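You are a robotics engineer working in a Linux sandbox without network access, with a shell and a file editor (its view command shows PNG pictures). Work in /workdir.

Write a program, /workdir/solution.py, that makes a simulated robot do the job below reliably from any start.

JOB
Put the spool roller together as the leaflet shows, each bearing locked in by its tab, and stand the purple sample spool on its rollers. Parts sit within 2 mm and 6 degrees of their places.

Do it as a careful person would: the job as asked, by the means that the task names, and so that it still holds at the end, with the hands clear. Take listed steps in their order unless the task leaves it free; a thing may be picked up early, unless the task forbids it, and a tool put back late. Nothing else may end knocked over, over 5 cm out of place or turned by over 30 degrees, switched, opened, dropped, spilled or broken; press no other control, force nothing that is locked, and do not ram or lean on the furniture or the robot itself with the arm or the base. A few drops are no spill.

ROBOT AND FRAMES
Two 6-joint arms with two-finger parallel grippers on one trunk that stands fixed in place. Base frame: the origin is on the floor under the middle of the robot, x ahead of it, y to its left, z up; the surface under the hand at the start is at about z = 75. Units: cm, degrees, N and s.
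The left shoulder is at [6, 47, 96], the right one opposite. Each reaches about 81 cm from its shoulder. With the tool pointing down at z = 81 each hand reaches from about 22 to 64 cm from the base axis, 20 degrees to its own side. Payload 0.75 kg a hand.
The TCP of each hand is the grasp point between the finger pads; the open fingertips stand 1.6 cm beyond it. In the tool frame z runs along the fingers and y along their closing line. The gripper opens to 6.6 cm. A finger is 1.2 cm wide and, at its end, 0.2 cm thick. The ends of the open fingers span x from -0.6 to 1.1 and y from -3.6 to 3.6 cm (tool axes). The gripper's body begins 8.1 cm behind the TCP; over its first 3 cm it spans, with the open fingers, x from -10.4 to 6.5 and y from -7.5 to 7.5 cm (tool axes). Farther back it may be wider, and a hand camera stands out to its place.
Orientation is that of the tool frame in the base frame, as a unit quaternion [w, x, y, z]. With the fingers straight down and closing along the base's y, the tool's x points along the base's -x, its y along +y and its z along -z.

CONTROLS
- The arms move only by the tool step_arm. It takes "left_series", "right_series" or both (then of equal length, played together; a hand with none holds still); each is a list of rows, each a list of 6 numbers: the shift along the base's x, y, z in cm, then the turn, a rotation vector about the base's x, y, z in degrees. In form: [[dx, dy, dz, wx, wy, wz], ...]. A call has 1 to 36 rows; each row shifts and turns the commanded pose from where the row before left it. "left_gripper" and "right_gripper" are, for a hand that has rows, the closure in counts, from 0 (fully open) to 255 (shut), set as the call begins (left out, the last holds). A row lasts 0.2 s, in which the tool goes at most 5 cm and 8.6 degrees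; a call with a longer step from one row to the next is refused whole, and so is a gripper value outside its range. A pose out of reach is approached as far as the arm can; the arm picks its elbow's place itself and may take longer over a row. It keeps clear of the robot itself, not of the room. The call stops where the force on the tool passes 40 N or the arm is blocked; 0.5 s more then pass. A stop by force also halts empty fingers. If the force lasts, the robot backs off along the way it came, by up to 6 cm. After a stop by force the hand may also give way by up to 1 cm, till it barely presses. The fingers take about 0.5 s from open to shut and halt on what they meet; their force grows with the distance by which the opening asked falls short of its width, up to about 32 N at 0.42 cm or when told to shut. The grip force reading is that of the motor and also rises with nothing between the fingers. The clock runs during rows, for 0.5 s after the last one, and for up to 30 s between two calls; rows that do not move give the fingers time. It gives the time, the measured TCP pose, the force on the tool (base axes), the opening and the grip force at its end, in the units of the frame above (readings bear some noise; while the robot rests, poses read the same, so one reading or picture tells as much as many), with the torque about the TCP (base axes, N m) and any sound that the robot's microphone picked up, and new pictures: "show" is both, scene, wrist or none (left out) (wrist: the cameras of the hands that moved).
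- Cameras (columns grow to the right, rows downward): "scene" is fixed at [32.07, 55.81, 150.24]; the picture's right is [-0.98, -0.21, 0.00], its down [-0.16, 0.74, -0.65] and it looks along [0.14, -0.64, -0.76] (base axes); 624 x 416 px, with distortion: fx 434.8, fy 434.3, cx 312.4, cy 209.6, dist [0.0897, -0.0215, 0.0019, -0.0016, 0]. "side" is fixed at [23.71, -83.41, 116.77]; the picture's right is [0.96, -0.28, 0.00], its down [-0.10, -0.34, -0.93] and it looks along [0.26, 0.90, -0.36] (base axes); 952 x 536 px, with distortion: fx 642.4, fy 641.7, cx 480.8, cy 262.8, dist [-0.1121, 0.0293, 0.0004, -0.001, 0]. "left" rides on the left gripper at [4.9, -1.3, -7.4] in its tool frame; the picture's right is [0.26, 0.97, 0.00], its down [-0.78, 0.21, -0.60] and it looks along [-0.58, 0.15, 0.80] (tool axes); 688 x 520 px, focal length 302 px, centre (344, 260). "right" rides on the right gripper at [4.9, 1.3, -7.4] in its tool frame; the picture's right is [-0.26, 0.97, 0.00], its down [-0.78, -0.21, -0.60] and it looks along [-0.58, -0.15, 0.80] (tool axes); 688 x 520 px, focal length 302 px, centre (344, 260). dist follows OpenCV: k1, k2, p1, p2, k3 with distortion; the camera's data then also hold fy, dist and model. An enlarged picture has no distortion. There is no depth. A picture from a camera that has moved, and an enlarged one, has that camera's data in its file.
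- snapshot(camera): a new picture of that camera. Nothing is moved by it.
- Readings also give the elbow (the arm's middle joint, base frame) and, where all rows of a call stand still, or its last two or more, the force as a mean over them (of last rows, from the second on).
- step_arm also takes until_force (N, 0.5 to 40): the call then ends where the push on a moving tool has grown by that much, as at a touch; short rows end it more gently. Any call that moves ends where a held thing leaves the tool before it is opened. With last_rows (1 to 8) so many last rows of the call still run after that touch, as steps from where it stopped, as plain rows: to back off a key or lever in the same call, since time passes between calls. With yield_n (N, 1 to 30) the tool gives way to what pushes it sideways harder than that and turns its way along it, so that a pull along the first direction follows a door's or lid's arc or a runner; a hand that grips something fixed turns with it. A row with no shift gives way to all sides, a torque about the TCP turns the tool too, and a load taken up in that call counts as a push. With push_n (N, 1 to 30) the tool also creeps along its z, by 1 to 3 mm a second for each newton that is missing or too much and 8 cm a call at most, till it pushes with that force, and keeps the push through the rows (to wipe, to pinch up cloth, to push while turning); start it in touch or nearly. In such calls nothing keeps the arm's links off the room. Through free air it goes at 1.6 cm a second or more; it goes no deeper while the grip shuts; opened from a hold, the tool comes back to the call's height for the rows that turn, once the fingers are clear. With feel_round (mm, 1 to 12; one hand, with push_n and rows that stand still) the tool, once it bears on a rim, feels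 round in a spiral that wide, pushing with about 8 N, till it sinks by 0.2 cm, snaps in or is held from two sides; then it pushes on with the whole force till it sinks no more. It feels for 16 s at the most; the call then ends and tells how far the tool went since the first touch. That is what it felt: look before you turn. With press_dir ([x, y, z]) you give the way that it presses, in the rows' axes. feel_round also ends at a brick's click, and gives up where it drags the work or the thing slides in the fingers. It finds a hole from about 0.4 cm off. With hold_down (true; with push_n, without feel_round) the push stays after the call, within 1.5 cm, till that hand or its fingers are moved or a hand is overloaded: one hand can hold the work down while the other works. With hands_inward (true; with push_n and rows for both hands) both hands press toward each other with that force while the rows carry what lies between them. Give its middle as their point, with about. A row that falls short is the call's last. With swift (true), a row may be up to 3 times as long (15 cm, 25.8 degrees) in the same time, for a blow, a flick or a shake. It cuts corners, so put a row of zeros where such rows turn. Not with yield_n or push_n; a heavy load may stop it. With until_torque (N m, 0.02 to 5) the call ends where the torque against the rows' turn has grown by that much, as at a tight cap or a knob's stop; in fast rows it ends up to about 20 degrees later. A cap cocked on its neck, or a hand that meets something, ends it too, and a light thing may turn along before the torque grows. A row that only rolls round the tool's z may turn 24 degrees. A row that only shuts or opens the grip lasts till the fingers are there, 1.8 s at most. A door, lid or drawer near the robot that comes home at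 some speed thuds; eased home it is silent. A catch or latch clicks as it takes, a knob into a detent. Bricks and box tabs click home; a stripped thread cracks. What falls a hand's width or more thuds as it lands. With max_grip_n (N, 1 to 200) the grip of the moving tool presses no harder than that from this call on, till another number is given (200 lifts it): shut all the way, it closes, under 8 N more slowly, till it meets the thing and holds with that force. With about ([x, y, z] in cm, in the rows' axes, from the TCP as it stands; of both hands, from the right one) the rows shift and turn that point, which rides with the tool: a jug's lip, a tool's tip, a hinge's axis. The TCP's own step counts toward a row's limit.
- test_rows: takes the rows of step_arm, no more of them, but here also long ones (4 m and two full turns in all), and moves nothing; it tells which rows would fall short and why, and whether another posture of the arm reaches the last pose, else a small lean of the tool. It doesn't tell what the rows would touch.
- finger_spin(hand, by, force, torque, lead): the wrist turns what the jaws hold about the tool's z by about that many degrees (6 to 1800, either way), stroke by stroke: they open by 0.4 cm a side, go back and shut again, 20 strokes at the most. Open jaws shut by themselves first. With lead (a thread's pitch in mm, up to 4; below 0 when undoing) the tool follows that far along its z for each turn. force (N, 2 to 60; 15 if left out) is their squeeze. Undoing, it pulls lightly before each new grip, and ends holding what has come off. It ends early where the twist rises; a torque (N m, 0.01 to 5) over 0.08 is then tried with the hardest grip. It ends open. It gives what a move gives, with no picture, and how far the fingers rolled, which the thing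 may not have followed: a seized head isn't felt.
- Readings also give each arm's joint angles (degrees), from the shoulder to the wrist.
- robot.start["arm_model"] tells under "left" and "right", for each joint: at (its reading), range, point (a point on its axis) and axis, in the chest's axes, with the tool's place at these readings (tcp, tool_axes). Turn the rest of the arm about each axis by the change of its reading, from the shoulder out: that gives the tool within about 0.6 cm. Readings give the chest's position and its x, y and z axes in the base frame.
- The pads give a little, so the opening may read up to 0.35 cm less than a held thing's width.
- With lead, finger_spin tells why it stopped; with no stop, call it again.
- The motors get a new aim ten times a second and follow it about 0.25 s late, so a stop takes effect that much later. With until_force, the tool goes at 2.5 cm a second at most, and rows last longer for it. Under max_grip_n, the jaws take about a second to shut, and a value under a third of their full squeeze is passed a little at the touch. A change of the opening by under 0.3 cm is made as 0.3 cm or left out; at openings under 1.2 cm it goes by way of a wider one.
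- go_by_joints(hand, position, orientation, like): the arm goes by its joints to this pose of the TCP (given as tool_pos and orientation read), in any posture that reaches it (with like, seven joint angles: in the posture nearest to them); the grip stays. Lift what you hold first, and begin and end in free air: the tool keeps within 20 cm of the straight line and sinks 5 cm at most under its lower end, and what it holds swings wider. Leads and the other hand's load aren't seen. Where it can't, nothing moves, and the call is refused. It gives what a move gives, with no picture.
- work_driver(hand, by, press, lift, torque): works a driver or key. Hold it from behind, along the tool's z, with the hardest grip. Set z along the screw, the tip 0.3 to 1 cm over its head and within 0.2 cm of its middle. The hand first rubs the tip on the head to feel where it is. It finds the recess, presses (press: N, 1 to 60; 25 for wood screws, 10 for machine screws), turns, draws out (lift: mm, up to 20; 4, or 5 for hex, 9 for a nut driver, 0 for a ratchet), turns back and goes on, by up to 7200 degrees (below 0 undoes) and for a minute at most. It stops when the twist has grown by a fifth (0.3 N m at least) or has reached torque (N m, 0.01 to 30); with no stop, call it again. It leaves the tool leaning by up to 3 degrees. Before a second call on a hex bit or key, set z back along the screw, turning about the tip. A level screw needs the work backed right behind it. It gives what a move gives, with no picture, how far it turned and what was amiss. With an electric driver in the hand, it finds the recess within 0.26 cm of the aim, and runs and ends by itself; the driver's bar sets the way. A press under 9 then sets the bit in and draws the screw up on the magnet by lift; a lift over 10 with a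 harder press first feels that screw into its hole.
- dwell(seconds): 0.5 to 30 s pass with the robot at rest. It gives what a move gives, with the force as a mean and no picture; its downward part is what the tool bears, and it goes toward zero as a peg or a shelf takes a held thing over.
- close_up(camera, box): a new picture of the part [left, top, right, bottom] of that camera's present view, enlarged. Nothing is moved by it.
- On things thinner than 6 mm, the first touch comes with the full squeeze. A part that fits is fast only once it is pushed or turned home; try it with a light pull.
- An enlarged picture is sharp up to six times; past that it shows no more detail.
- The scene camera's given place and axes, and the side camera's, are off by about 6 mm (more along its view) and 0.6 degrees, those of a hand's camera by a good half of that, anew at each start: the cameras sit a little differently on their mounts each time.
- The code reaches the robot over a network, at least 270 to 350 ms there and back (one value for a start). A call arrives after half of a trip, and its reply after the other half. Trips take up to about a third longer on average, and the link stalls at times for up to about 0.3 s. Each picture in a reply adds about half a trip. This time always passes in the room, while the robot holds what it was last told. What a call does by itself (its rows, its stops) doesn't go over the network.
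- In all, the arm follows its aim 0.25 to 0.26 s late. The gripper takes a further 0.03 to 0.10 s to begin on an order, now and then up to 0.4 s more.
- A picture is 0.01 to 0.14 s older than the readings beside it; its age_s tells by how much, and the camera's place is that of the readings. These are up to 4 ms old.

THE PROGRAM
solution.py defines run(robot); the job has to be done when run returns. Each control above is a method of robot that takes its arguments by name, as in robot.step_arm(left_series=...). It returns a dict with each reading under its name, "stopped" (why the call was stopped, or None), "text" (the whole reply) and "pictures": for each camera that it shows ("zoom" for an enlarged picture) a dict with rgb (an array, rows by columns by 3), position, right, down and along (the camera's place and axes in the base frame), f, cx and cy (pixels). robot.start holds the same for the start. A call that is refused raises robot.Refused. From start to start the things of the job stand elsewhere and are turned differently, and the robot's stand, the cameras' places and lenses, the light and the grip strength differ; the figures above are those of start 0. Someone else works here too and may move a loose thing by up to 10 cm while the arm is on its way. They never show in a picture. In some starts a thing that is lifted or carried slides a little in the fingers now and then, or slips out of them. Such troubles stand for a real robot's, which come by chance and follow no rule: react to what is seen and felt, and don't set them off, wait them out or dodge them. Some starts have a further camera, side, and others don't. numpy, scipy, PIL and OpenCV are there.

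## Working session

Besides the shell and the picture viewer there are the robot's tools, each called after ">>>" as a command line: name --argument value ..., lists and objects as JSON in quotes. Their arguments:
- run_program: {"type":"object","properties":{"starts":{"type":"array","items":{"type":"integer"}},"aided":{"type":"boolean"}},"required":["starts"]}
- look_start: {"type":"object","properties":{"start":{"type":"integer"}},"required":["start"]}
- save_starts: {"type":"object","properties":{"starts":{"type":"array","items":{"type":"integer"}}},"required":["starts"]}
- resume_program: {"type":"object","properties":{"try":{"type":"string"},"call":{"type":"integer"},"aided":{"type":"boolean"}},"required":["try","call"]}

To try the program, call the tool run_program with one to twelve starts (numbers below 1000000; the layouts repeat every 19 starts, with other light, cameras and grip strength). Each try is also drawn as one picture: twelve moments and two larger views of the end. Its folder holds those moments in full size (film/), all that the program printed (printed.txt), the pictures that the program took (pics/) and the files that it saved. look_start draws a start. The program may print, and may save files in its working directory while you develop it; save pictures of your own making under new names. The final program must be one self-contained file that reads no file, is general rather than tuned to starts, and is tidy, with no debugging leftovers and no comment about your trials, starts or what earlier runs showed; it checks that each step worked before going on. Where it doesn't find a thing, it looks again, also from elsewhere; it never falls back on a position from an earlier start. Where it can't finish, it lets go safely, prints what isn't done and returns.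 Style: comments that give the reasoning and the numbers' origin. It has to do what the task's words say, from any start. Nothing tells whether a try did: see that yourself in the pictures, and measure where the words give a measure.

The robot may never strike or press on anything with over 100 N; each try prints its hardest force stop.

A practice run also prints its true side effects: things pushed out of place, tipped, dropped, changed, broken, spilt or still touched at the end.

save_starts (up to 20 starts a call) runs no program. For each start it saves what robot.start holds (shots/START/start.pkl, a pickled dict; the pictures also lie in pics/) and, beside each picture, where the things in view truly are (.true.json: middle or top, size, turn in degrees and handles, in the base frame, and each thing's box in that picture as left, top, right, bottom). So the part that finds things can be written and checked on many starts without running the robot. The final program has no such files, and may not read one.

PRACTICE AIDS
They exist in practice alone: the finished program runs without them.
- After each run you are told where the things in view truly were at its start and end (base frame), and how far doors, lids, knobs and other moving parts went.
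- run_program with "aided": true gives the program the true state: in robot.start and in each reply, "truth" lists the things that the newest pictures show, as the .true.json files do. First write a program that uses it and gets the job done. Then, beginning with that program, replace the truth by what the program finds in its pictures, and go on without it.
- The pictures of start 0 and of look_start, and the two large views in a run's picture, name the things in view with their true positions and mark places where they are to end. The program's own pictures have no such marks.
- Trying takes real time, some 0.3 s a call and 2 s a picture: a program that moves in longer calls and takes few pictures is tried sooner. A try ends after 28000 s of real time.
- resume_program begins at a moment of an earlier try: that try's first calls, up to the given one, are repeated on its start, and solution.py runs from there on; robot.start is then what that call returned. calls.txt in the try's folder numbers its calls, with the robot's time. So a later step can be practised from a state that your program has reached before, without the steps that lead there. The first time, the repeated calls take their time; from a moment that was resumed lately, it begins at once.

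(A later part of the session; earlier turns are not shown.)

>>> run_program --starts '[273,274,275,276,277,278,279,280,281,282,283,284]' --aided false

```text
start 273: the program ran to its end; ended at 1936 s after 841 calls; force stops 0; side effects: none; picture: runs/062_start273/film.png
truly, at the start (base frame, cm): roller base middle [50.1, -4.6, 75.7], turned 72.0 degrees; side frame middle [51.7, 10.5, 77.9], turned 95.0 degrees; roller middle [57.1, 19.3, 76.7], turned -85.0 degrees; small bearing middle [46.2, 15.4, 76.5], turned -85.0 degrees; locking tab middle [45.3, 20.1, 77.2], turned -85.0 degrees; small bearing middle [51.2, 15.8, 76.5], turned -85.0 degrees; locking tab middle [50.8, 20.6, 77.2], turned -85.0 degrees; side frame middle [51.8, -19.2, 77.9], turned -90.0 degrees; roller middle [58.0, -27.5, 76.7], turned -90.0 degrees; small bearing middle [46.8, -26.6, 76.5], turned 52.0 degrees; locking tab middle [46.3, -29.3, 77.2], turned -90.0 degrees; small bearing middle [53.6, -24.6, 76.5], turned 1.0 degrees; locking tab middle [53.7, -30.4, 76.3], turned 121.0 degrees; filament guide middle [49.9, 30.8, 77.7], turned -85.0 degrees; sample spool middle [51.9, -40.3, 82.0], turned -90.0 degrees; spool tray middle [51.8, -31.5, 75.6], turned -90.0 degrees
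truly, at the end (base frame, cm): roller base middle [48.9, -2.7, 75.7], turned -90.0 degrees; side frame middle [48.8, 1.6, 77.9], turned 90.0 degrees; roller middle [51.9, -2.7, 78.8], turned -90.0 degrees; small bearing middle [51.8, 1.1, 78.8], turned -90.0 degrees; locking tab middle [51.8, 1.7, 80.0], turned -90.0 degrees; small bearing middle [45.9, 1.1, 78.8], turned -90.0 degrees; locking tab middle [45.9, 1.6, 80.0], turned -90.0 degrees; side frame middle [48.9, -7.0, 77.9], turned -90.0 degrees; roller middle [45.8, -2.8, 78.8], turned 90.0 degrees; small bearing middle [51.9, -6.6, 78.8], turned -90.0 degrees; locking tab middle [45.9, -7.1, 80.0], turned -90.0 degrees; small bearing middle [45.9, -6.6, 78.8], turned 89.0 degrees; locking tab middle [51.9, -7.1, 80.0], turned 90.0 degrees; filament guide middle [43.3, -2.7, 77.7], turned -90.0 degrees; sample spool middle [48.9, -2.7, 85.5], turned 90.0 degrees; spool tray middle [51.9, -31.5, 75.6], turned -90.0 degrees
Trying again: the fingers shut to the wrong width for the tab
The spool roller is put together, and the spool stands on its rollers.

start 274: the program ran to its end; ended at 1638 s after 733 calls; force stops 0; side effects: none; picture: runs/062_start274/film.png
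truly, at the start (base frame, cm): roller base middle [43.4, -0.5, 75.7], turned -92.0 degrees; side frame middle [34.6, 12.4, 77.9], turned 91.0 degrees; roller middle [40.7, 20.9, 76.7], turned -89.0 degrees; small bearing middle [29.5, 17.7, 76.5], turned -89.0 degrees; locking tab middle [28.9, 22.4, 77.2], turned -89.0 degrees; small bearing middle [34.5, 17.8, 76.5], turned -89.0 degrees; locking tab middle [34.4, 22.6, 77.2], turned -89.0 degrees; side frame middle [36.8, -14.2, 77.9], turned -90.0 degrees; roller middle [43.0, -22.5, 76.7], turned -90.0 degrees; small bearing middle [31.8, -19.5, 76.5], turned -90.0 degrees; locking tab middle [31.3, -24.3, 77.2], turned -90.0 degrees; small bearing middle [39.3, -20.9, 76.5], turned 76.0 degrees; locking tab middle [33.9, -29.0, 75.9], turned 159.0 degrees; filament guide middle [34.2, 32.7, 77.7], turned -89.0 degrees; sample spool middle [36.9, -35.3, 82.0], turned -90.0 degrees; spool tray middle [36.8, -26.5, 75.6], turned -90.0 degrees
truly, at the end (base frame, cm): roller base middle [34.8, 0.2, 75.7], turned -89.0 degrees; side frame middle [34.8, 4.5, 77.9], turned 91.0 degrees; roller middle [31.8, 0.1, 78.8], turned -89.0 degrees; small bearing middle [37.8, 4.1, 78.8], turned 91.0 degrees; locking tab middle [37.8, 4.6, 80.0], turned -89.0 degrees; small bearing middle [31.8, 4.0, 78.8], turned 91.0 degrees; locking tab middle [31.8, 4.5, 80.0], turned -89.0 degrees; side frame middle [34.9, -4.1, 77.9], turned -89.0 degrees; roller middle [37.9, 0.2, 78.8], turned 91.0 degrees; small bearing middle [31.9, -3.7, 78.8], turned 90.0 degrees; locking tab middle [37.9, -4.1, 80.0], turned -90.0 degrees; small bearing middle [37.9, -3.6, 78.8], turned -89.0 degrees; locking tab middle [31.9, -4.2,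 80.0], turned 90.0 degrees; filament guide middle [29.3, 0.1, 77.7], turned -89.0 degrees; sample spool middle [34.9, 0.2, 85.5], turned 91.0 degrees; spool tray middle [36.8, -26.5, 75.6], turned -90.0 degrees
truly, parts that move: brass insert slides from 0 (shut) to 3 (open) mm: 0 at the start, 0 to 0 on the way, 0 at the end
The spool roller is put together, and the spool stands on its rollers.

start 275: the program ran to its end; ended at 1600 s after 698 calls; force stops 0; side effects: none; picture: runs/062_start275/film.png
truly, at the start (base frame, cm): roller base middle [35.3, -0.3, 75.7], turned -85.0 degrees; side frame middle [32.7, 12.9, 77.9], turned 88.0 degrees; roller middle [39.1, 21.0, 76.7], turned -92.0 degrees; small bearing middle [27.8, 18.4, 76.5], turned -92.0 degrees; locking tab middle [27.5, 23.2, 77.2], turned -92.0 degrees; small bearing middle [32.8, 18.2, 76.5], turned -92.0 degrees; locking tab middle [33.0, 23.0, 77.2], turned -92.0 degrees; side frame middle [32.0, -15.2, 77.9], turned -91.0 degrees; roller middle [38.1, -23.6, 76.7], turned -91.0 degrees; small bearing middle [26.9, -20.4, 76.5], turned -91.0 degrees; locking tab middle [26.3, -25.2, 77.2], turned -91.0 degrees; small bearing middle [31.9, -20.5, 76.5], turned -91.0 degrees; locking tab middle [31.8, -25.3, 77.2], turned -91.0 degrees; filament guide middle [33.3, 33.2, 77.7], turned -92.0 degrees; sample spool middle [31.7, -36.3, 82.0], turned -91.0 degrees; roller tray middle [33.0, 25.2, 75.6], turned -92.0 degrees
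truly, at the end (base frame, cm): roller base middle [35.6, -0.5, 75.7], turned -85.0 degrees; side frame middle [35.3, 3.8, 77.9], turned 95.0 degrees; roller middle [38.7, -0.2, 78.8], turned -85.0 degrees; small bearing middle [38.3, 3.7, 78.8], turned 95.0 degrees; locking tab middle [32.3, 3.6, 80.0], turned -85.0 degrees; small bearing middle [32.3, 3.1, 78.8], turned -85.0 degrees; locking tab middle [38.3, 4.2, 80.0], turned -85.0 degrees; side frame middle [36.1, -4.7, 77.9], turned -85.0 degrees; roller middle [32.6, -0.8, 78.8], turned 95.0 degrees; small bearing middle [39.0, -4.0, 78.8], turned 95.0 degrees; locking tab middle [39.1, -4.5, 80.0], turned -85.0 degrees; locking tab middle [33.1, -5.1, 80.0], turned 95.0 degrees; filament guide middle [30.1, -1.0, 77.7], turned 95.0 degrees; sample spool middle [35.7, -0.4, 85.5], turned 95.0 degrees; spool tray middle [31.7, -27.4, 75.6], turned -91.0 degrees; roller tray middle [33.1, 25.3, 75.6], turned -92.0 degrees
truly, parts that move: insert press knob slides from 0 (shut) to 75 (open) mm: -0 at the start, -0 to -0 on the way, -0 at the end; brass insert slides from 0 (shut) to 3 (open) mm: 0 at the start, 0 to 0 on the way, 0 at the end
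The spool roller is put together, and the spool stands on its rollers.

start 276: the program ran to its end; ended at 1586 s after 720 calls; force stops 0; side effects: none; picture: runs/062_start276/film.png
truly, at the start (base frame, cm): roller base middle [52.9, -7.8, 75.7], turned 165.0 degrees; side frame middle [48.6, 7.3, 77.9], turned 90.0 degrees; roller middle [54.7, 15.7, 76.7], turned -90.0 degrees; small bearing middle [43.5, 12.6, 76.5], turned -90.0 degrees; locking tab middle [43.0, 17.4, 77.2], turned -90.0 degrees; small bearing middle [48.5, 12.6, 76.5], turned -90.0 degrees; locking tab middle [48.5, 17.4, 77.2], turned -90.0 degrees; side frame middle [46.8, -24.2, 77.9], turned -90.0 degrees; roller middle [53.0, -32.5, 76.7], turned -90.0 degrees; small bearing middle [41.8, -29.5, 76.5], turned -90.0 degrees; locking tab middle [41.3, -34.3, 77.2], turned -90.0 degrees; small bearing middle [46.8, -29.5, 76.5], turned -90.0 degrees; locking tab middle [46.8, -34.3, 77.2], turned -90.0 degrees; filament guide middle [48.5, 27.6, 77.7], turned -90.0 degrees; sample spool middle [46.7, -46.3, 82.0], turned -86.0 degrees; roller tray middle [48.5, 19.6, 75.6], turned -90.0 degrees
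truly, at the end (base frame, cm): roller base middle [43.1, -7.1, 75.7], turned -89.0 degrees; side frame middle [43.0, -2.8, 77.9], turned 91.0 degrees; roller middle [46.1, -7.1, 78.8], turned -89.0 degrees; small bearing middle [46.0, -3.2, 78.8], turned -89.0 degrees; locking tab middle [46.0, -2.7, 80.0], turned -89.0 degrees; small bearing middle [40.0, -3.3, 78.8], turned -89.0 degrees; locking tab middle [40.0, -2.8, 80.0], turned -89.0 degrees; side frame middle [43.2, -11.4, 77.9], turned -89.0 degrees; roller middle [40.1, -7.2, 78.8], turned 91.0 degrees; small bearing middle [46.2, -10.9, 78.8], turned -89.0 degrees; locking tab middle [46.2, -11.4, 80.0], turned -89.0 degrees; small bearing middle [40.2, -11.1, 78.8], turned -89.0 degrees; locking tab middle [40.2, -11.6, 80.0], turned 91.0 degrees; filament guide middle [37.5, -7.2, 77.7], turned -89.0 degrees; sample spool middle [43.1, -7.0, 85.5], turned 91.0 degrees; spool tray middle [46.7, -36.5, 75.6], turned -90.0 degrees
The spool roller is put together, and the spool stands on its rollers.

start 277: the program ran to its end; ended at 1547 s after 703 calls; force stops 0; side effects: none; picture: runs/062_start277/film.png
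truly, at the start (base frame, cm): roller base middle [55.5, 5.1, 75.7], turned -163.0 degrees; side frame middle [45.4, 19.0, 77.9], turned 90.0 degrees; roller middle [51.7, 27.3, 76.7], turned -90.0 degrees; small bearing middle [40.4, 24.4, 76.5], turned -90.0 degrees; locking tab middle [40.0, 29.2, 77.2], turned -90.0 degrees; small bearing middle [45.4, 24.4, 76.5], turned -90.0 degrees; locking tab middle [45.5, 29.2, 77.2], turned -90.0 degrees; side frame middle [46.8, -9.2, 77.9], turned -90.0 degrees; roller middle [53.0, -17.5, 76.7], turned -90.0 degrees; small bearing middle [41.8, -14.5, 76.5], turned -90.0 degrees; locking tab middle [44.4, -23.6, 75.9], turned 140.0 degrees; small bearing middle [46.8, -14.5, 76.5], turned -90.0 degrees; locking tab middle [46.8, -19.3, 77.2], turned -90.0 degrees; filament guide middle [45.6, 39.4, 77.7], turned -90.0 degrees; sample spool middle [46.9, -30.3, 82.0], turned -90.0 degrees; roller tray middle [45.5, 31.4, 75.6], turned -90.0 degrees
truly, at the end (base frame, cm): roller base middle [42.3, 3.4, 75.7], turned -90.0 degrees; side frame middle [42.3, 7.7, 77.9], turned 90.0 degrees; roller middle [39.3, 3.3, 78.8], turned -90.0 degrees; small bearing middle [45.3, 7.2, 78.8], turned -90.0 degrees; locking tab middle [39.3, 7.7, 80.0], turned -90.0 degrees; small bearing middle [39.3, 7.2, 78.8], turned -90.0 degrees; locking tab middle [45.3, 7.7, 80.0], turned -90.0 degrees; side frame middle [42.3, -0.9, 77.9], turned -90.0 degrees; roller middle [45.3, 3.3, 78.8], turned -90.0 degrees; small bearing middle [39.3, -0.5, 78.8], turned 90.0 degrees; locking tab middle [45.3, -1.0, 80.0], turned 90.0 degrees; small bearing middle [45.3, -0.5, 78.8], turned 90.0 degrees; locking tab middle [39.3, -1.0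, 80.0], turned 90.0 degrees; filament guide middle [36.7, 3.4, 77.7], turned -90.0 degrees; sample spool middle [42.3, 3.5, 85.5], turned -90.0 degrees; roller tray middle [45.8, 31.3, 75.6], turned -90.0 degrees
truly, parts that move: brass insert slides from 0 (shut) to 3 (open) mm: 0 at the start, 0 to 0 on the way, 0 at the end
The spool roller is put together, and the spool stands on its rollers.

start 278: the program ran to its end; ended at 1800 s after 783 calls; force stops 0; side effects: none; picture: runs/062_start278/film.png
truly, at the start (base frame, cm): roller base middle [35.7, -11.0, 75.7], turned -100.0 degrees; side frame middle [30.8, 4.5, 77.9], turned 91.0 degrees; roller middle [36.8, 13.0, 76.7], turned -89.0 degrees; small bearing middle [25.7, 9.8, 76.5], turned -89.0 degrees; locking tab middle [25.1, 14.6, 77.2], turned -89.0 degrees; small bearing middle [30.7, 9.9, 76.5], turned -89.0 degrees; locking tab middle [30.6, 14.7, 77.2], turned -89.0 degrees; side frame middle [33.1, -25.0, 77.9], turned -93.0 degrees; roller middle [38.9, -33.6, 76.7], turned -93.0 degrees; small bearing middle [27.8, -30.1, 76.5], turned -93.0 degrees; locking tab middle [27.0, -39.7, 75.9], turned 107.0 degrees; small bearing middle [33.0, -37.1, 76.5], turned -137.0 degrees; locking tab middle [35.0, -40.9, 75.9], turned 115.0 degrees; filament guide middle [30.4, 24.9, 77.7], turned -89.0 degrees; sample spool middle [32.2, -46.2, 82.0], turned -93.0 degrees; roller tray middle [30.5, 16.9, 75.6], turned -89.0 degrees
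truly, at the end (base frame, cm): roller base middle [33.3, -8.7, 75.7], turned -92.0 degrees; side frame middle [33.2, -13.0, 77.9], turned -92.0 degrees; roller middle [30.3, -8.6, 78.8], turned -92.0 degrees; small bearing middle [36.2, -12.7, 78.8], turned -92.0 degrees; locking tab middle [36.5, -4.5, 80.0], turned 88.0 degrees; small bearing middle [30.5, -4.8, 78.8], turned 88.0 degrees; locking tab middle [30.5, -4.2, 80.0], turned -92.0 degrees; side frame middle [33.5, -4.4, 77.9], turned 88.0 degrees; roller middle [36.4, -8.8, 78.8], turned 88.0 degrees; small bearing middle [30.2, -12.5, 78.8], turned 87.0 degrees; locking tab middle [30.2, -13.0, 80.0], turned 88.0 degrees; small bearing middle [36.5, -5.0, 78.8], turned 88.0 degrees; locking tab middle [36.2, -13.2, 80.0], turned 88.0 degrees; filament guide middle [27.7, -8.5, 77.7], turned -92.0 degrees; sample spool middle [33.3, -8.8, 85.5], turned -92.0 degrees; spool tray middle [32.5, -37.3, 75.6], turned -93.0 degrees
truly, parts that move: brass insert slides from 0 (shut) to 3 (open) mm: 0 at the start, 0 to 0 on the way, 0 at the end
The spool roller is put together, and the spool stands on its rollers.

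start 279: the program ran to its end; ended at 1825 s after 816 calls; force stops 0; side effects: none; picture: runs/062_start279/film.png
truly, at the start (base frame, cm): roller base middle [51.1, 0.0, 75.7], turned -95.0 degrees; side frame middle [47.4, 14.3, 77.9], turned 89.0 degrees; roller middle [53.8, 22.5, 76.7], turned -91.0 degrees; small bearing middle [42.5, 19.7, 76.5], turned -91.0 degrees; locking tab middle [42.1, 24.5, 77.2], turned -91.0 degrees; small bearing middle [47.5, 19.6, 76.5], turned -91.0 degrees; locking tab middle [47.6, 24.4, 77.2], turned -91.0 degrees; side frame middle [47.5, -14.4, 77.9], turned -91.0 degrees; roller middle [51.6, -27.9, 76.7], turned 134.0 degrees; small bearing middle [42.4, -19.7, 76.5], turned -91.0 degrees; locking tab middle [41.9, -24.5, 77.2], turned -91.0 degrees; small bearing middle [48.6, -17.6, 76.5], turned -81.0 degrees; locking tab middle [44.6, -30.2, 75.9], turned -178.0 degrees; filament guide middle [47.8, 34.6, 77.7], turned -91.0 degrees; sample spool middle [47.1, -38.9, 82.0], turned 88.0 degrees; spool tray middle [47.3, -26.7, 75.6], turned -91.0 degrees
truly, at the end (base frame, cm): roller base middle [43.6, 0.1, 75.7], turned -94.0 degrees; side frame middle [43.9, 4.4, 77.9], turned 86.0 degrees; roller middle [40.6, 0.4, 78.8], turned -95.0 degrees; small bearing middle [46.9, 3.7, 78.8], turned -94.0 degrees; locking tab middle [46.9, 4.3, 80.0], turned -94.0 degrees; small bearing middle [40.9, 4.2, 78.8], turned -94.0 degrees; locking tab middle [41.0, 4.8, 80.0], turned -94.0 degrees; side frame middle [43.3, -4.1, 77.9], turned -94.0 degrees; roller middle [46.6, -0.1, 78.8], turned -95.0 degrees; small bearing middle [40.3, -3.5, 78.8], turned -95.0 degrees; locking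 tab middle [40.3, -4.0, 80.0], turned -94.0 degrees; small bearing middle [46.3, -4.0, 78.8], turned -95.0 degrees; locking tab middle [46.3, -4.5, 80.0], turned 86.0 degrees; filament guide middle [38.0, 0.6, 77.7], turned -94.0 degrees; sample spool middle [43.6, 0.2, 85.6], turned -94.0 degrees; spool tray middle [47.3, -26.7, 75.6], turned -91.0 degrees
truly, parts that move: brass insert slides from 0 (shut) to 3 (open) mm: 0 at the start, 0 to 0 on the way, 0 at the end
Trying again: the frame does not go down
Trying again: the roller does not go in
The spool roller is put together, and the spool stands on its rollers.

start 280: the program ran to its end; ended at 1827 s after 830 calls; force stops 0; side effects: none; picture: runs/062_start280/film.png
truly, at the start (base frame, cm): roller base middle [47.7, -10.5, 75.7], turned -87.0 degrees; side frame middle [46.3, 6.7, 77.9], turned 85.0 degrees; roller middle [53.2, 14.4, 76.7], turned -95.0 degrees; small bearing middle [41.8, 12.5, 76.5], turned -95.0 degrees; locking tab middle [41.7, 17.3, 77.2], turned -95.0 degrees; small bearing middle [46.7, 12.0, 76.5], turned -95.0 degrees; locking tab middle [47.2, 16.8, 77.2], turned -95.0 degrees; side frame middle [47.0, -23.4, 77.9], turned -89.0 degrees; roller middle [53.0, -34.2, 76.7], turned 84.0 degrees; small bearing middle [42.1, -28.8, 76.5], turned -89.0 degrees; locking tab middle [41.7, -33.6, 77.2], turned -89.0 degrees; small bearing middle [47.1, -28.7, 76.5], turned -89.0 degrees; locking tab middle [47.8, -39.5, 75.9], turned -109.0 degrees; filament guide middle [48.2, 27.0, 77.7], turned -95.0 degrees; sample spool middle [47.5, -44.5, 82.0], turned -89.0 degrees; roller tray middle [47.4, 19.0, 75.6], turned -95.0 degrees
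truly, at the end (base frame, cm): roller base middle [42.3, -6.6, 75.7], turned -88.0 degrees; side frame middle [42.2, -2.3, 77.9], turned 92.0 degrees; roller middle [45.4, -6.6, 78.8], turned -88.0 degrees; small bearing middle [39.2, -2.9, 78.8], turned -88.0 degrees; locking tab middle [39.2, -2.3, 80.0], turned -88.0 degrees; small bearing middle [45.2, -2.7, 78.8], turned -88.0 degrees; locking tab middle [45.2, -2.2, 80.0], turned -88.0 degrees; side frame middle [42.4, -10.9, 77.9], turned -88.0 degrees; roller middle [39.3, -6.7, 78.8], turned -88.0 degrees; small bearing middle [45.4, -10.4, 78.8], turned 92.0 degrees; locking tab middle [39.5, -11.1, 80.0], turned -88.0 degrees; locking tab middle [45.5, -10.9, 80.0], turned 92.0 degrees; filament guide middle [36.8, -6.8, 77.7], turned -88.0 degrees; sample spool middle [42.3, -6.6, 85.5], turned 92.0 degrees; spool tray middle [47.0, -35.7, 75.6], turned -88.0 degrees; roller tray middle [47.4, 18.9, 75.6], turned -95.0 degrees
Trying again: the fingers do not get round the base
Trying again: stopped in row 7 (right hand): the held thing left the tool; the commanded pose is now the measured one
The spool roller is put together, and the spool stands on its rollers.

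start 281: the program ran to its end; ended at 1698 s after 774 calls; force stops 0; side effects: none; picture: runs/062_start281/film.png
truly, at the start (base frame, cm): roller base middle [42.5, -10.0, 75.7], turned -90.0 degrees; side frame middle [35.5, 3.7, 77.9], turned 84.0 degrees; roller middle [42.6, 11.3, 76.7], turned -96.0 degrees; small bearing middle [31.1, 9.6, 76.5], turned -96.0 degrees; locking tab middle [31.2, 14.4, 77.2], turned -96.0 degrees; small bearing middle [36.1, 9.0, 76.5], turned -96.0 degrees; locking tab middle [36.7, 13.8, 77.2], turned -96.0 degrees; side frame middle [36.1, -23.7, 77.9], turned -87.0 degrees; roller middle [42.7, -31.8, 76.7], turned -87.0 degrees; small bearing middle [31.4, -29.4, 76.5], turned -87.0 degrees; locking tab middle [31.2, -34.2, 77.2], turned -87.0 degrees; small bearing middle [39.0, -30.0, 76.5], turned 118.0 degrees; locking tab middle [39.1, -36.4, 75.9], turned 150.0 degrees; filament guide middle [37.8, 23.9, 77.7], turned -96.0 degrees; sample spool middle [37.3, -44.9, 82.0], turned -87.0 degrees; spool tray middle [36.8, -36.1, 75.6], turned -87.0 degrees
truly, at the end (base frame, cm): roller base middle [33.4, -8.6, 75.7], turned -90.0 degrees; side frame middle [33.5, -4.3, 77.9], turned 90.0 degrees; roller middle [30.4, -8.6, 78.8], turned -90.0 degrees; small bearing middle [30.5, -4.7, 78.8], turned 90.0 degrees; locking tab middle [36.5, -4.2, 80.0], turned -90.0 degrees; small bearing middle [36.5, -4.7, 78.8], turned -90.0 degrees; locking tab middle [30.5, -4.2, 80.0], turned -90.0 degrees; side frame middle [33.4, -12.9, 77.9], turned -90.0 degrees; roller middle [36.5, -8.6, 78.8], turned 90.0 degrees; small bearing middle [30.4, -12.4, 78.8], turned 90.0 degrees; locking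 tab middle [36.5, -13.0, 80.0], turned -90.0 degrees; small bearing middle [36.4, -12.4, 78.8], turned -90.0 degrees; locking tab middle [30.5, -12.9, 80.0], turned 90.0 degrees; filament guide middle [27.8, -8.6, 77.7], turned -90.0 degrees; sample spool middle [33.5, -8.6, 85.5], turned 90.0 degrees; spool tray middle [36.8, -36.1, 75.6], turned -87.0 degrees
truly, parts that move: brass insert slides from 0 (shut) to 3 (open) mm: 0 at the start, 0 to 0 on the way, 0 at the end
Trying again: stopped in row 7 (right hand): the held thing left the tool; the commanded pose is now the measured one
The spool roller is put together, and the spool stands on its rollers.

start 282: the program ran to its end; ended at 1678 s after 778 calls; force stops 0; side effects: none; picture: runs/062_start282/film.png
truly, at the start (base frame, cm): roller base middle [55.9, -4.4, 75.7], turned -86.0 degrees; side frame middle [48.3, 9.0, 77.9], turned 95.0 degrees; roller middle [53.8, 17.9, 76.7], turned -85.0 degrees; small bearing middle [42.9, 13.9, 76.5], turned -85.0 degrees; locking tab middle [42.0, 18.7, 77.2], turned -85.0 degrees; small bearing middle [47.9, 14.4, 76.5], turned -85.0 degrees; locking tab middle [47.5, 19.1, 77.2], turned -85.0 degrees; side frame middle [47.3, -19.0, 77.9], turned -89.0 degrees; roller middle [53.7, -27.3, 76.7], turned -89.0 degrees; small bearing middle [42.4, -24.5, 76.5], turned -89.0 degrees; locking tab middle [42.0, -29.3, 77.2], turned -89.0 degrees; small bearing middle [47.4, -24.4, 76.5], turned -89.0 degrees; locking tab middle [45.1, -33.9, 75.9], turned 97.0 degrees; filament guide middle [46.6, 29.3, 77.7], turned -85.0 degrees; sample spool middle [47.8, -40.2, 82.0], turned -89.0 degrees; roller tray middle [47.3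, 21.3, 75.6], turned -85.0 degrees
truly, at the end (base frame, cm): roller base middle [43.5, -3.2, 75.7], turned -90.0 degrees; side frame middle [43.5, 1.1, 77.9], turned 90.0 degrees; roller middle [46.6, -3.2, 78.8], turned -90.0 degrees; small bearing middle [46.5, 0.6, 78.8], turned -89.0 degrees; locking tab middle [46.5, 1.2, 80.0], turned -90.0 degrees; small bearing middle [40.5, 0.6, 78.8], turned -90.0 degrees; locking tab middle [40.5, 1.1, 80.0], turned -90.0 degrees; side frame middle [43.6, -7.6, 77.9], turned -90.0 degrees; roller middle [40.5, -3.3, 78.8], turned 90.0 degrees; small bearing middle [46.6, -7.1, 78.8], turned 90.0 degrees; locking tab middle [40.6, -7.7, 80.0], turned -90.0 degrees; locking tab middle [46.6, -7.6, 80.0], turned 90.0 degrees; filament guide middle [37.9, -3.3, 77.7], turned -89.0 degrees; sample spool middle [43.5, -3.1, 85.5], turned 90.0 degrees; spool tray middle [47.5, -31.4, 75.6], turned -89.0 degrees; roller tray middle [47.4, 21.2, 75.6], turned -85.0 degrees
truly, parts that move: brass insert slides from 0 (shut) to 3 (open) mm: 0 at the start, 0 to 0 on the way, 0 at the end
The spool roller is put together, and the spool stands on its rollers.

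start 283: the program ran to its end; ended at 2216 s after 969 calls; force stops 0; side effects: none; picture: runs/062_start283/film.png
truly, at the start (base frame, cm): roller base middle [35.5, -9.6, 75.7], turned -169.0 degrees; side frame middle [37.3, 5.9, 77.9], turned 96.0 degrees; roller middle [42.6, 14.8, 76.7], turned -84.0 degrees; small bearing middle [31.7, 10.6, 76.5], turned -84.0 degrees; locking tab middle [30.7, 15.3, 77.2], turned -84.0 degrees; small bearing middle [36.7, 11.2, 76.5], turned -84.0 degrees; locking tab middle [36.2, 15.9, 77.2], turned -84.0 degrees; side frame middle [38.2, -25.1, 77.9], turned -91.0 degrees; roller middle [44.2, -33.5, 76.7], turned -91.0 degrees; small bearing middle [33.1, -30.3, 76.5], turned -91.0 degrees; locking tab middle [32.5, -35.1, 77.2], turned -91.0 degrees; small bearing middle [37.4, -33.6, 76.5], turned 167.0 degrees; locking tab middle [38.0, -35.2, 77.2], turned -91.0 degrees; filament guide middle [35.1, 26.1, 77.7], turned -84.0 degrees; sample spool middle [37.8, -46.2, 82.0], turned -91.0 degrees; roller tray middle [36.0, 18.1, 75.6], turned -84.0 degrees
truly, at the end (base frame, cm): roller base middle [33.5, -8.2, 75.7], turned -91.0 degrees; side frame middle [33.6, -3.9, 77.9], turned 89.0 degrees; roller middle [30.5, -8.2, 78.8], turned -91.0 degrees; small bearing middle [36.5, -12.2, 78.8], turned -91.0 degrees; locking tab middle [36.6, -3.9, 80.0], turned -91.0 degrees; small bearing middle [30.6, -4.4, 78.8], turned 89.0 degrees; locking tab middle [30.6, -3.8, 80.0], turned -91.0 degrees; side frame middle [33.4, -12.5, 77.9], turned -91.0 degrees; roller middle [36.5, -8.3, 78.8], turned 89.0 degrees; small bearing middle [30.4, -12.0, 78.8], turned 89.0 degrees;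 locking tab middle [30.5, -12.5, 80.0], turned -91.0 degrees; small bearing middle [36.6, -4.4, 78.8], turned -91.0 degrees; locking tab middle [36.4, -12.7, 80.0], turned 89.0 degrees; filament guide middle [27.9, -8.1, 77.7], turned 90.0 degrees; sample spool middle [33.5, -8.2, 85.5], turned -91.0 degrees; spool tray middle [37.9, -37.4, 75.6], turned -91.0 degrees
truly, parts that move: brass insert slides from 0 (shut) to 3 (open) mm: 0 at the start, 0 to 0 on the way, 0 at the end
Trying again: a bearing does not go home
Trying again: a bearing does not go home
Trying again: the spool does not sit right
The spool roller is put together, and the spool stands on its rollers.

start 284: the program ran to its end; ended at 1712 s after 777 calls; force stops 0; side effects: none; picture: runs/062_start284/film.png
truly, at the start (base frame, cm): roller base middle [39.0, 0.0, 75.7], turned -92.0 degrees; side frame middle [33.1, 14.8, 77.9], turned 96.0 degrees; roller middle [38.3, 23.8, 76.7], turned -84.0 degrees; small bearing middle [27.5, 19.5, 76.5], turned -84.0 degrees; locking tab middle [26.5, 24.3, 77.2], turned -84.0 degrees; small bearing middle [32.5, 20.1, 76.5], turned -84.0 degrees; locking tab middle [31.9, 24.9, 77.2], turned -84.0 degrees; side frame middle [32.0, -14.8, 77.9], turned -89.0 degrees; roller middle [38.4, -23.0, 76.7], turned -89.0 degrees; small bearing middle [27.1, -20.2, 76.5], turned -89.0 degrees; locking tab middle [26.7, -25.0, 77.2], turned -89.0 degrees; small bearing middle [35.3, -19.4, 76.5], turned -178.0 degrees; locking tab middle [33.7, -30.4, 75.9], turned 89.0 degrees; filament guide middle [30.8, 35.0, 77.7], turned -84.0 degrees; sample spool middle [32.5, -35.9, 82.0], turned -89.0 degrees; roller tray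 middle [31.7, 27.1, 75.6], turned -84.0 degrees
truly, at the end (base frame, cm): roller base middle [34.3, 0.2, 75.7], turned -90.0 degrees; side frame middle [34.2, 4.5, 77.9], turned 91.0 degrees; roller middle [31.2, 0.2, 78.8], turned -89.0 degrees; small bearing middle [37.3, 4.1, 78.8], turned 91.0 degrees; locking tab middle [37.2, 4.6, 80.0], turned -89.0 degrees; small bearing middle [31.2, 4.0, 78.8], turned 91.0 degrees; locking tab middle [31.2, 4.5, 80.0], turned -89.0 degrees; side frame middle [34.3, -4.1, 77.9], turned -90.0 degrees; roller middle [37.3, 0.2, 78.8], turned 91.0 degrees; small bearing middle [37.3, -3.6, 78.8], turned 91.0 degrees; locking tab middle [37.3, -4.1, 80.0], turned -89.0 degrees; small bearing middle [31.3, -3.6, 78.8], turned 90.0 degrees; locking tab middle [31.3, -4.1, 80.0], turned 90.0 degrees; filament guide middle [28.7, 0.2, 77.7], turned -90.0 degrees; sample spool middle [34.3, 0.3, 85.5], turned -89.0 degrees; spool tray middle [32.3, -27.1, 75.6], turned -89.0 degrees
truly, parts that move: insert press knob slides from 0 (shut) to 75 (open) mm: -0 at the start, -0 to -0 on the way, -0 at the end
The spool roller is put together, and the spool stands on its rollers.
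```

View /workdir/runs/062_start283/film.png

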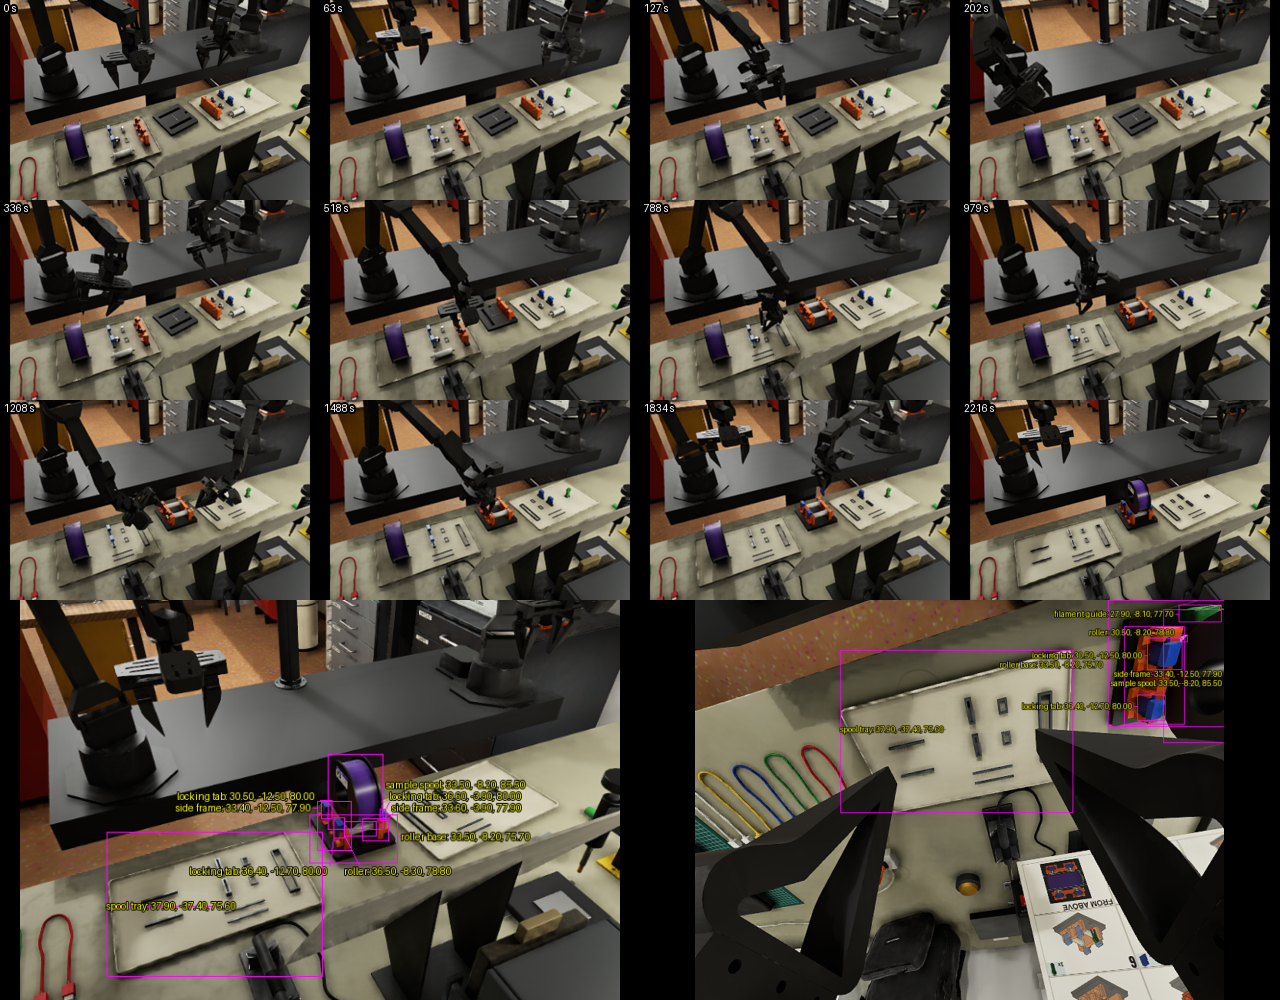

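```bash
cd /workdir/runs; ls 062_start283 | head; ls 062_start283/pics | wc -l; for s in 280 281; do grep -n "left the tool" 062_start$s/calls.txt | cut -c1-220; done; head -5 062_start283/calls.txt | cut -c1-200
```

```text
calls.txt
film
film.png
pics
printed.txt
solution.py
526
1 0.9 s go_by_joints
2 2.0 s go_by_joints
3 6.8 s step_arm
4 11.2 s step_arm
5 11.6 s snapshot
```

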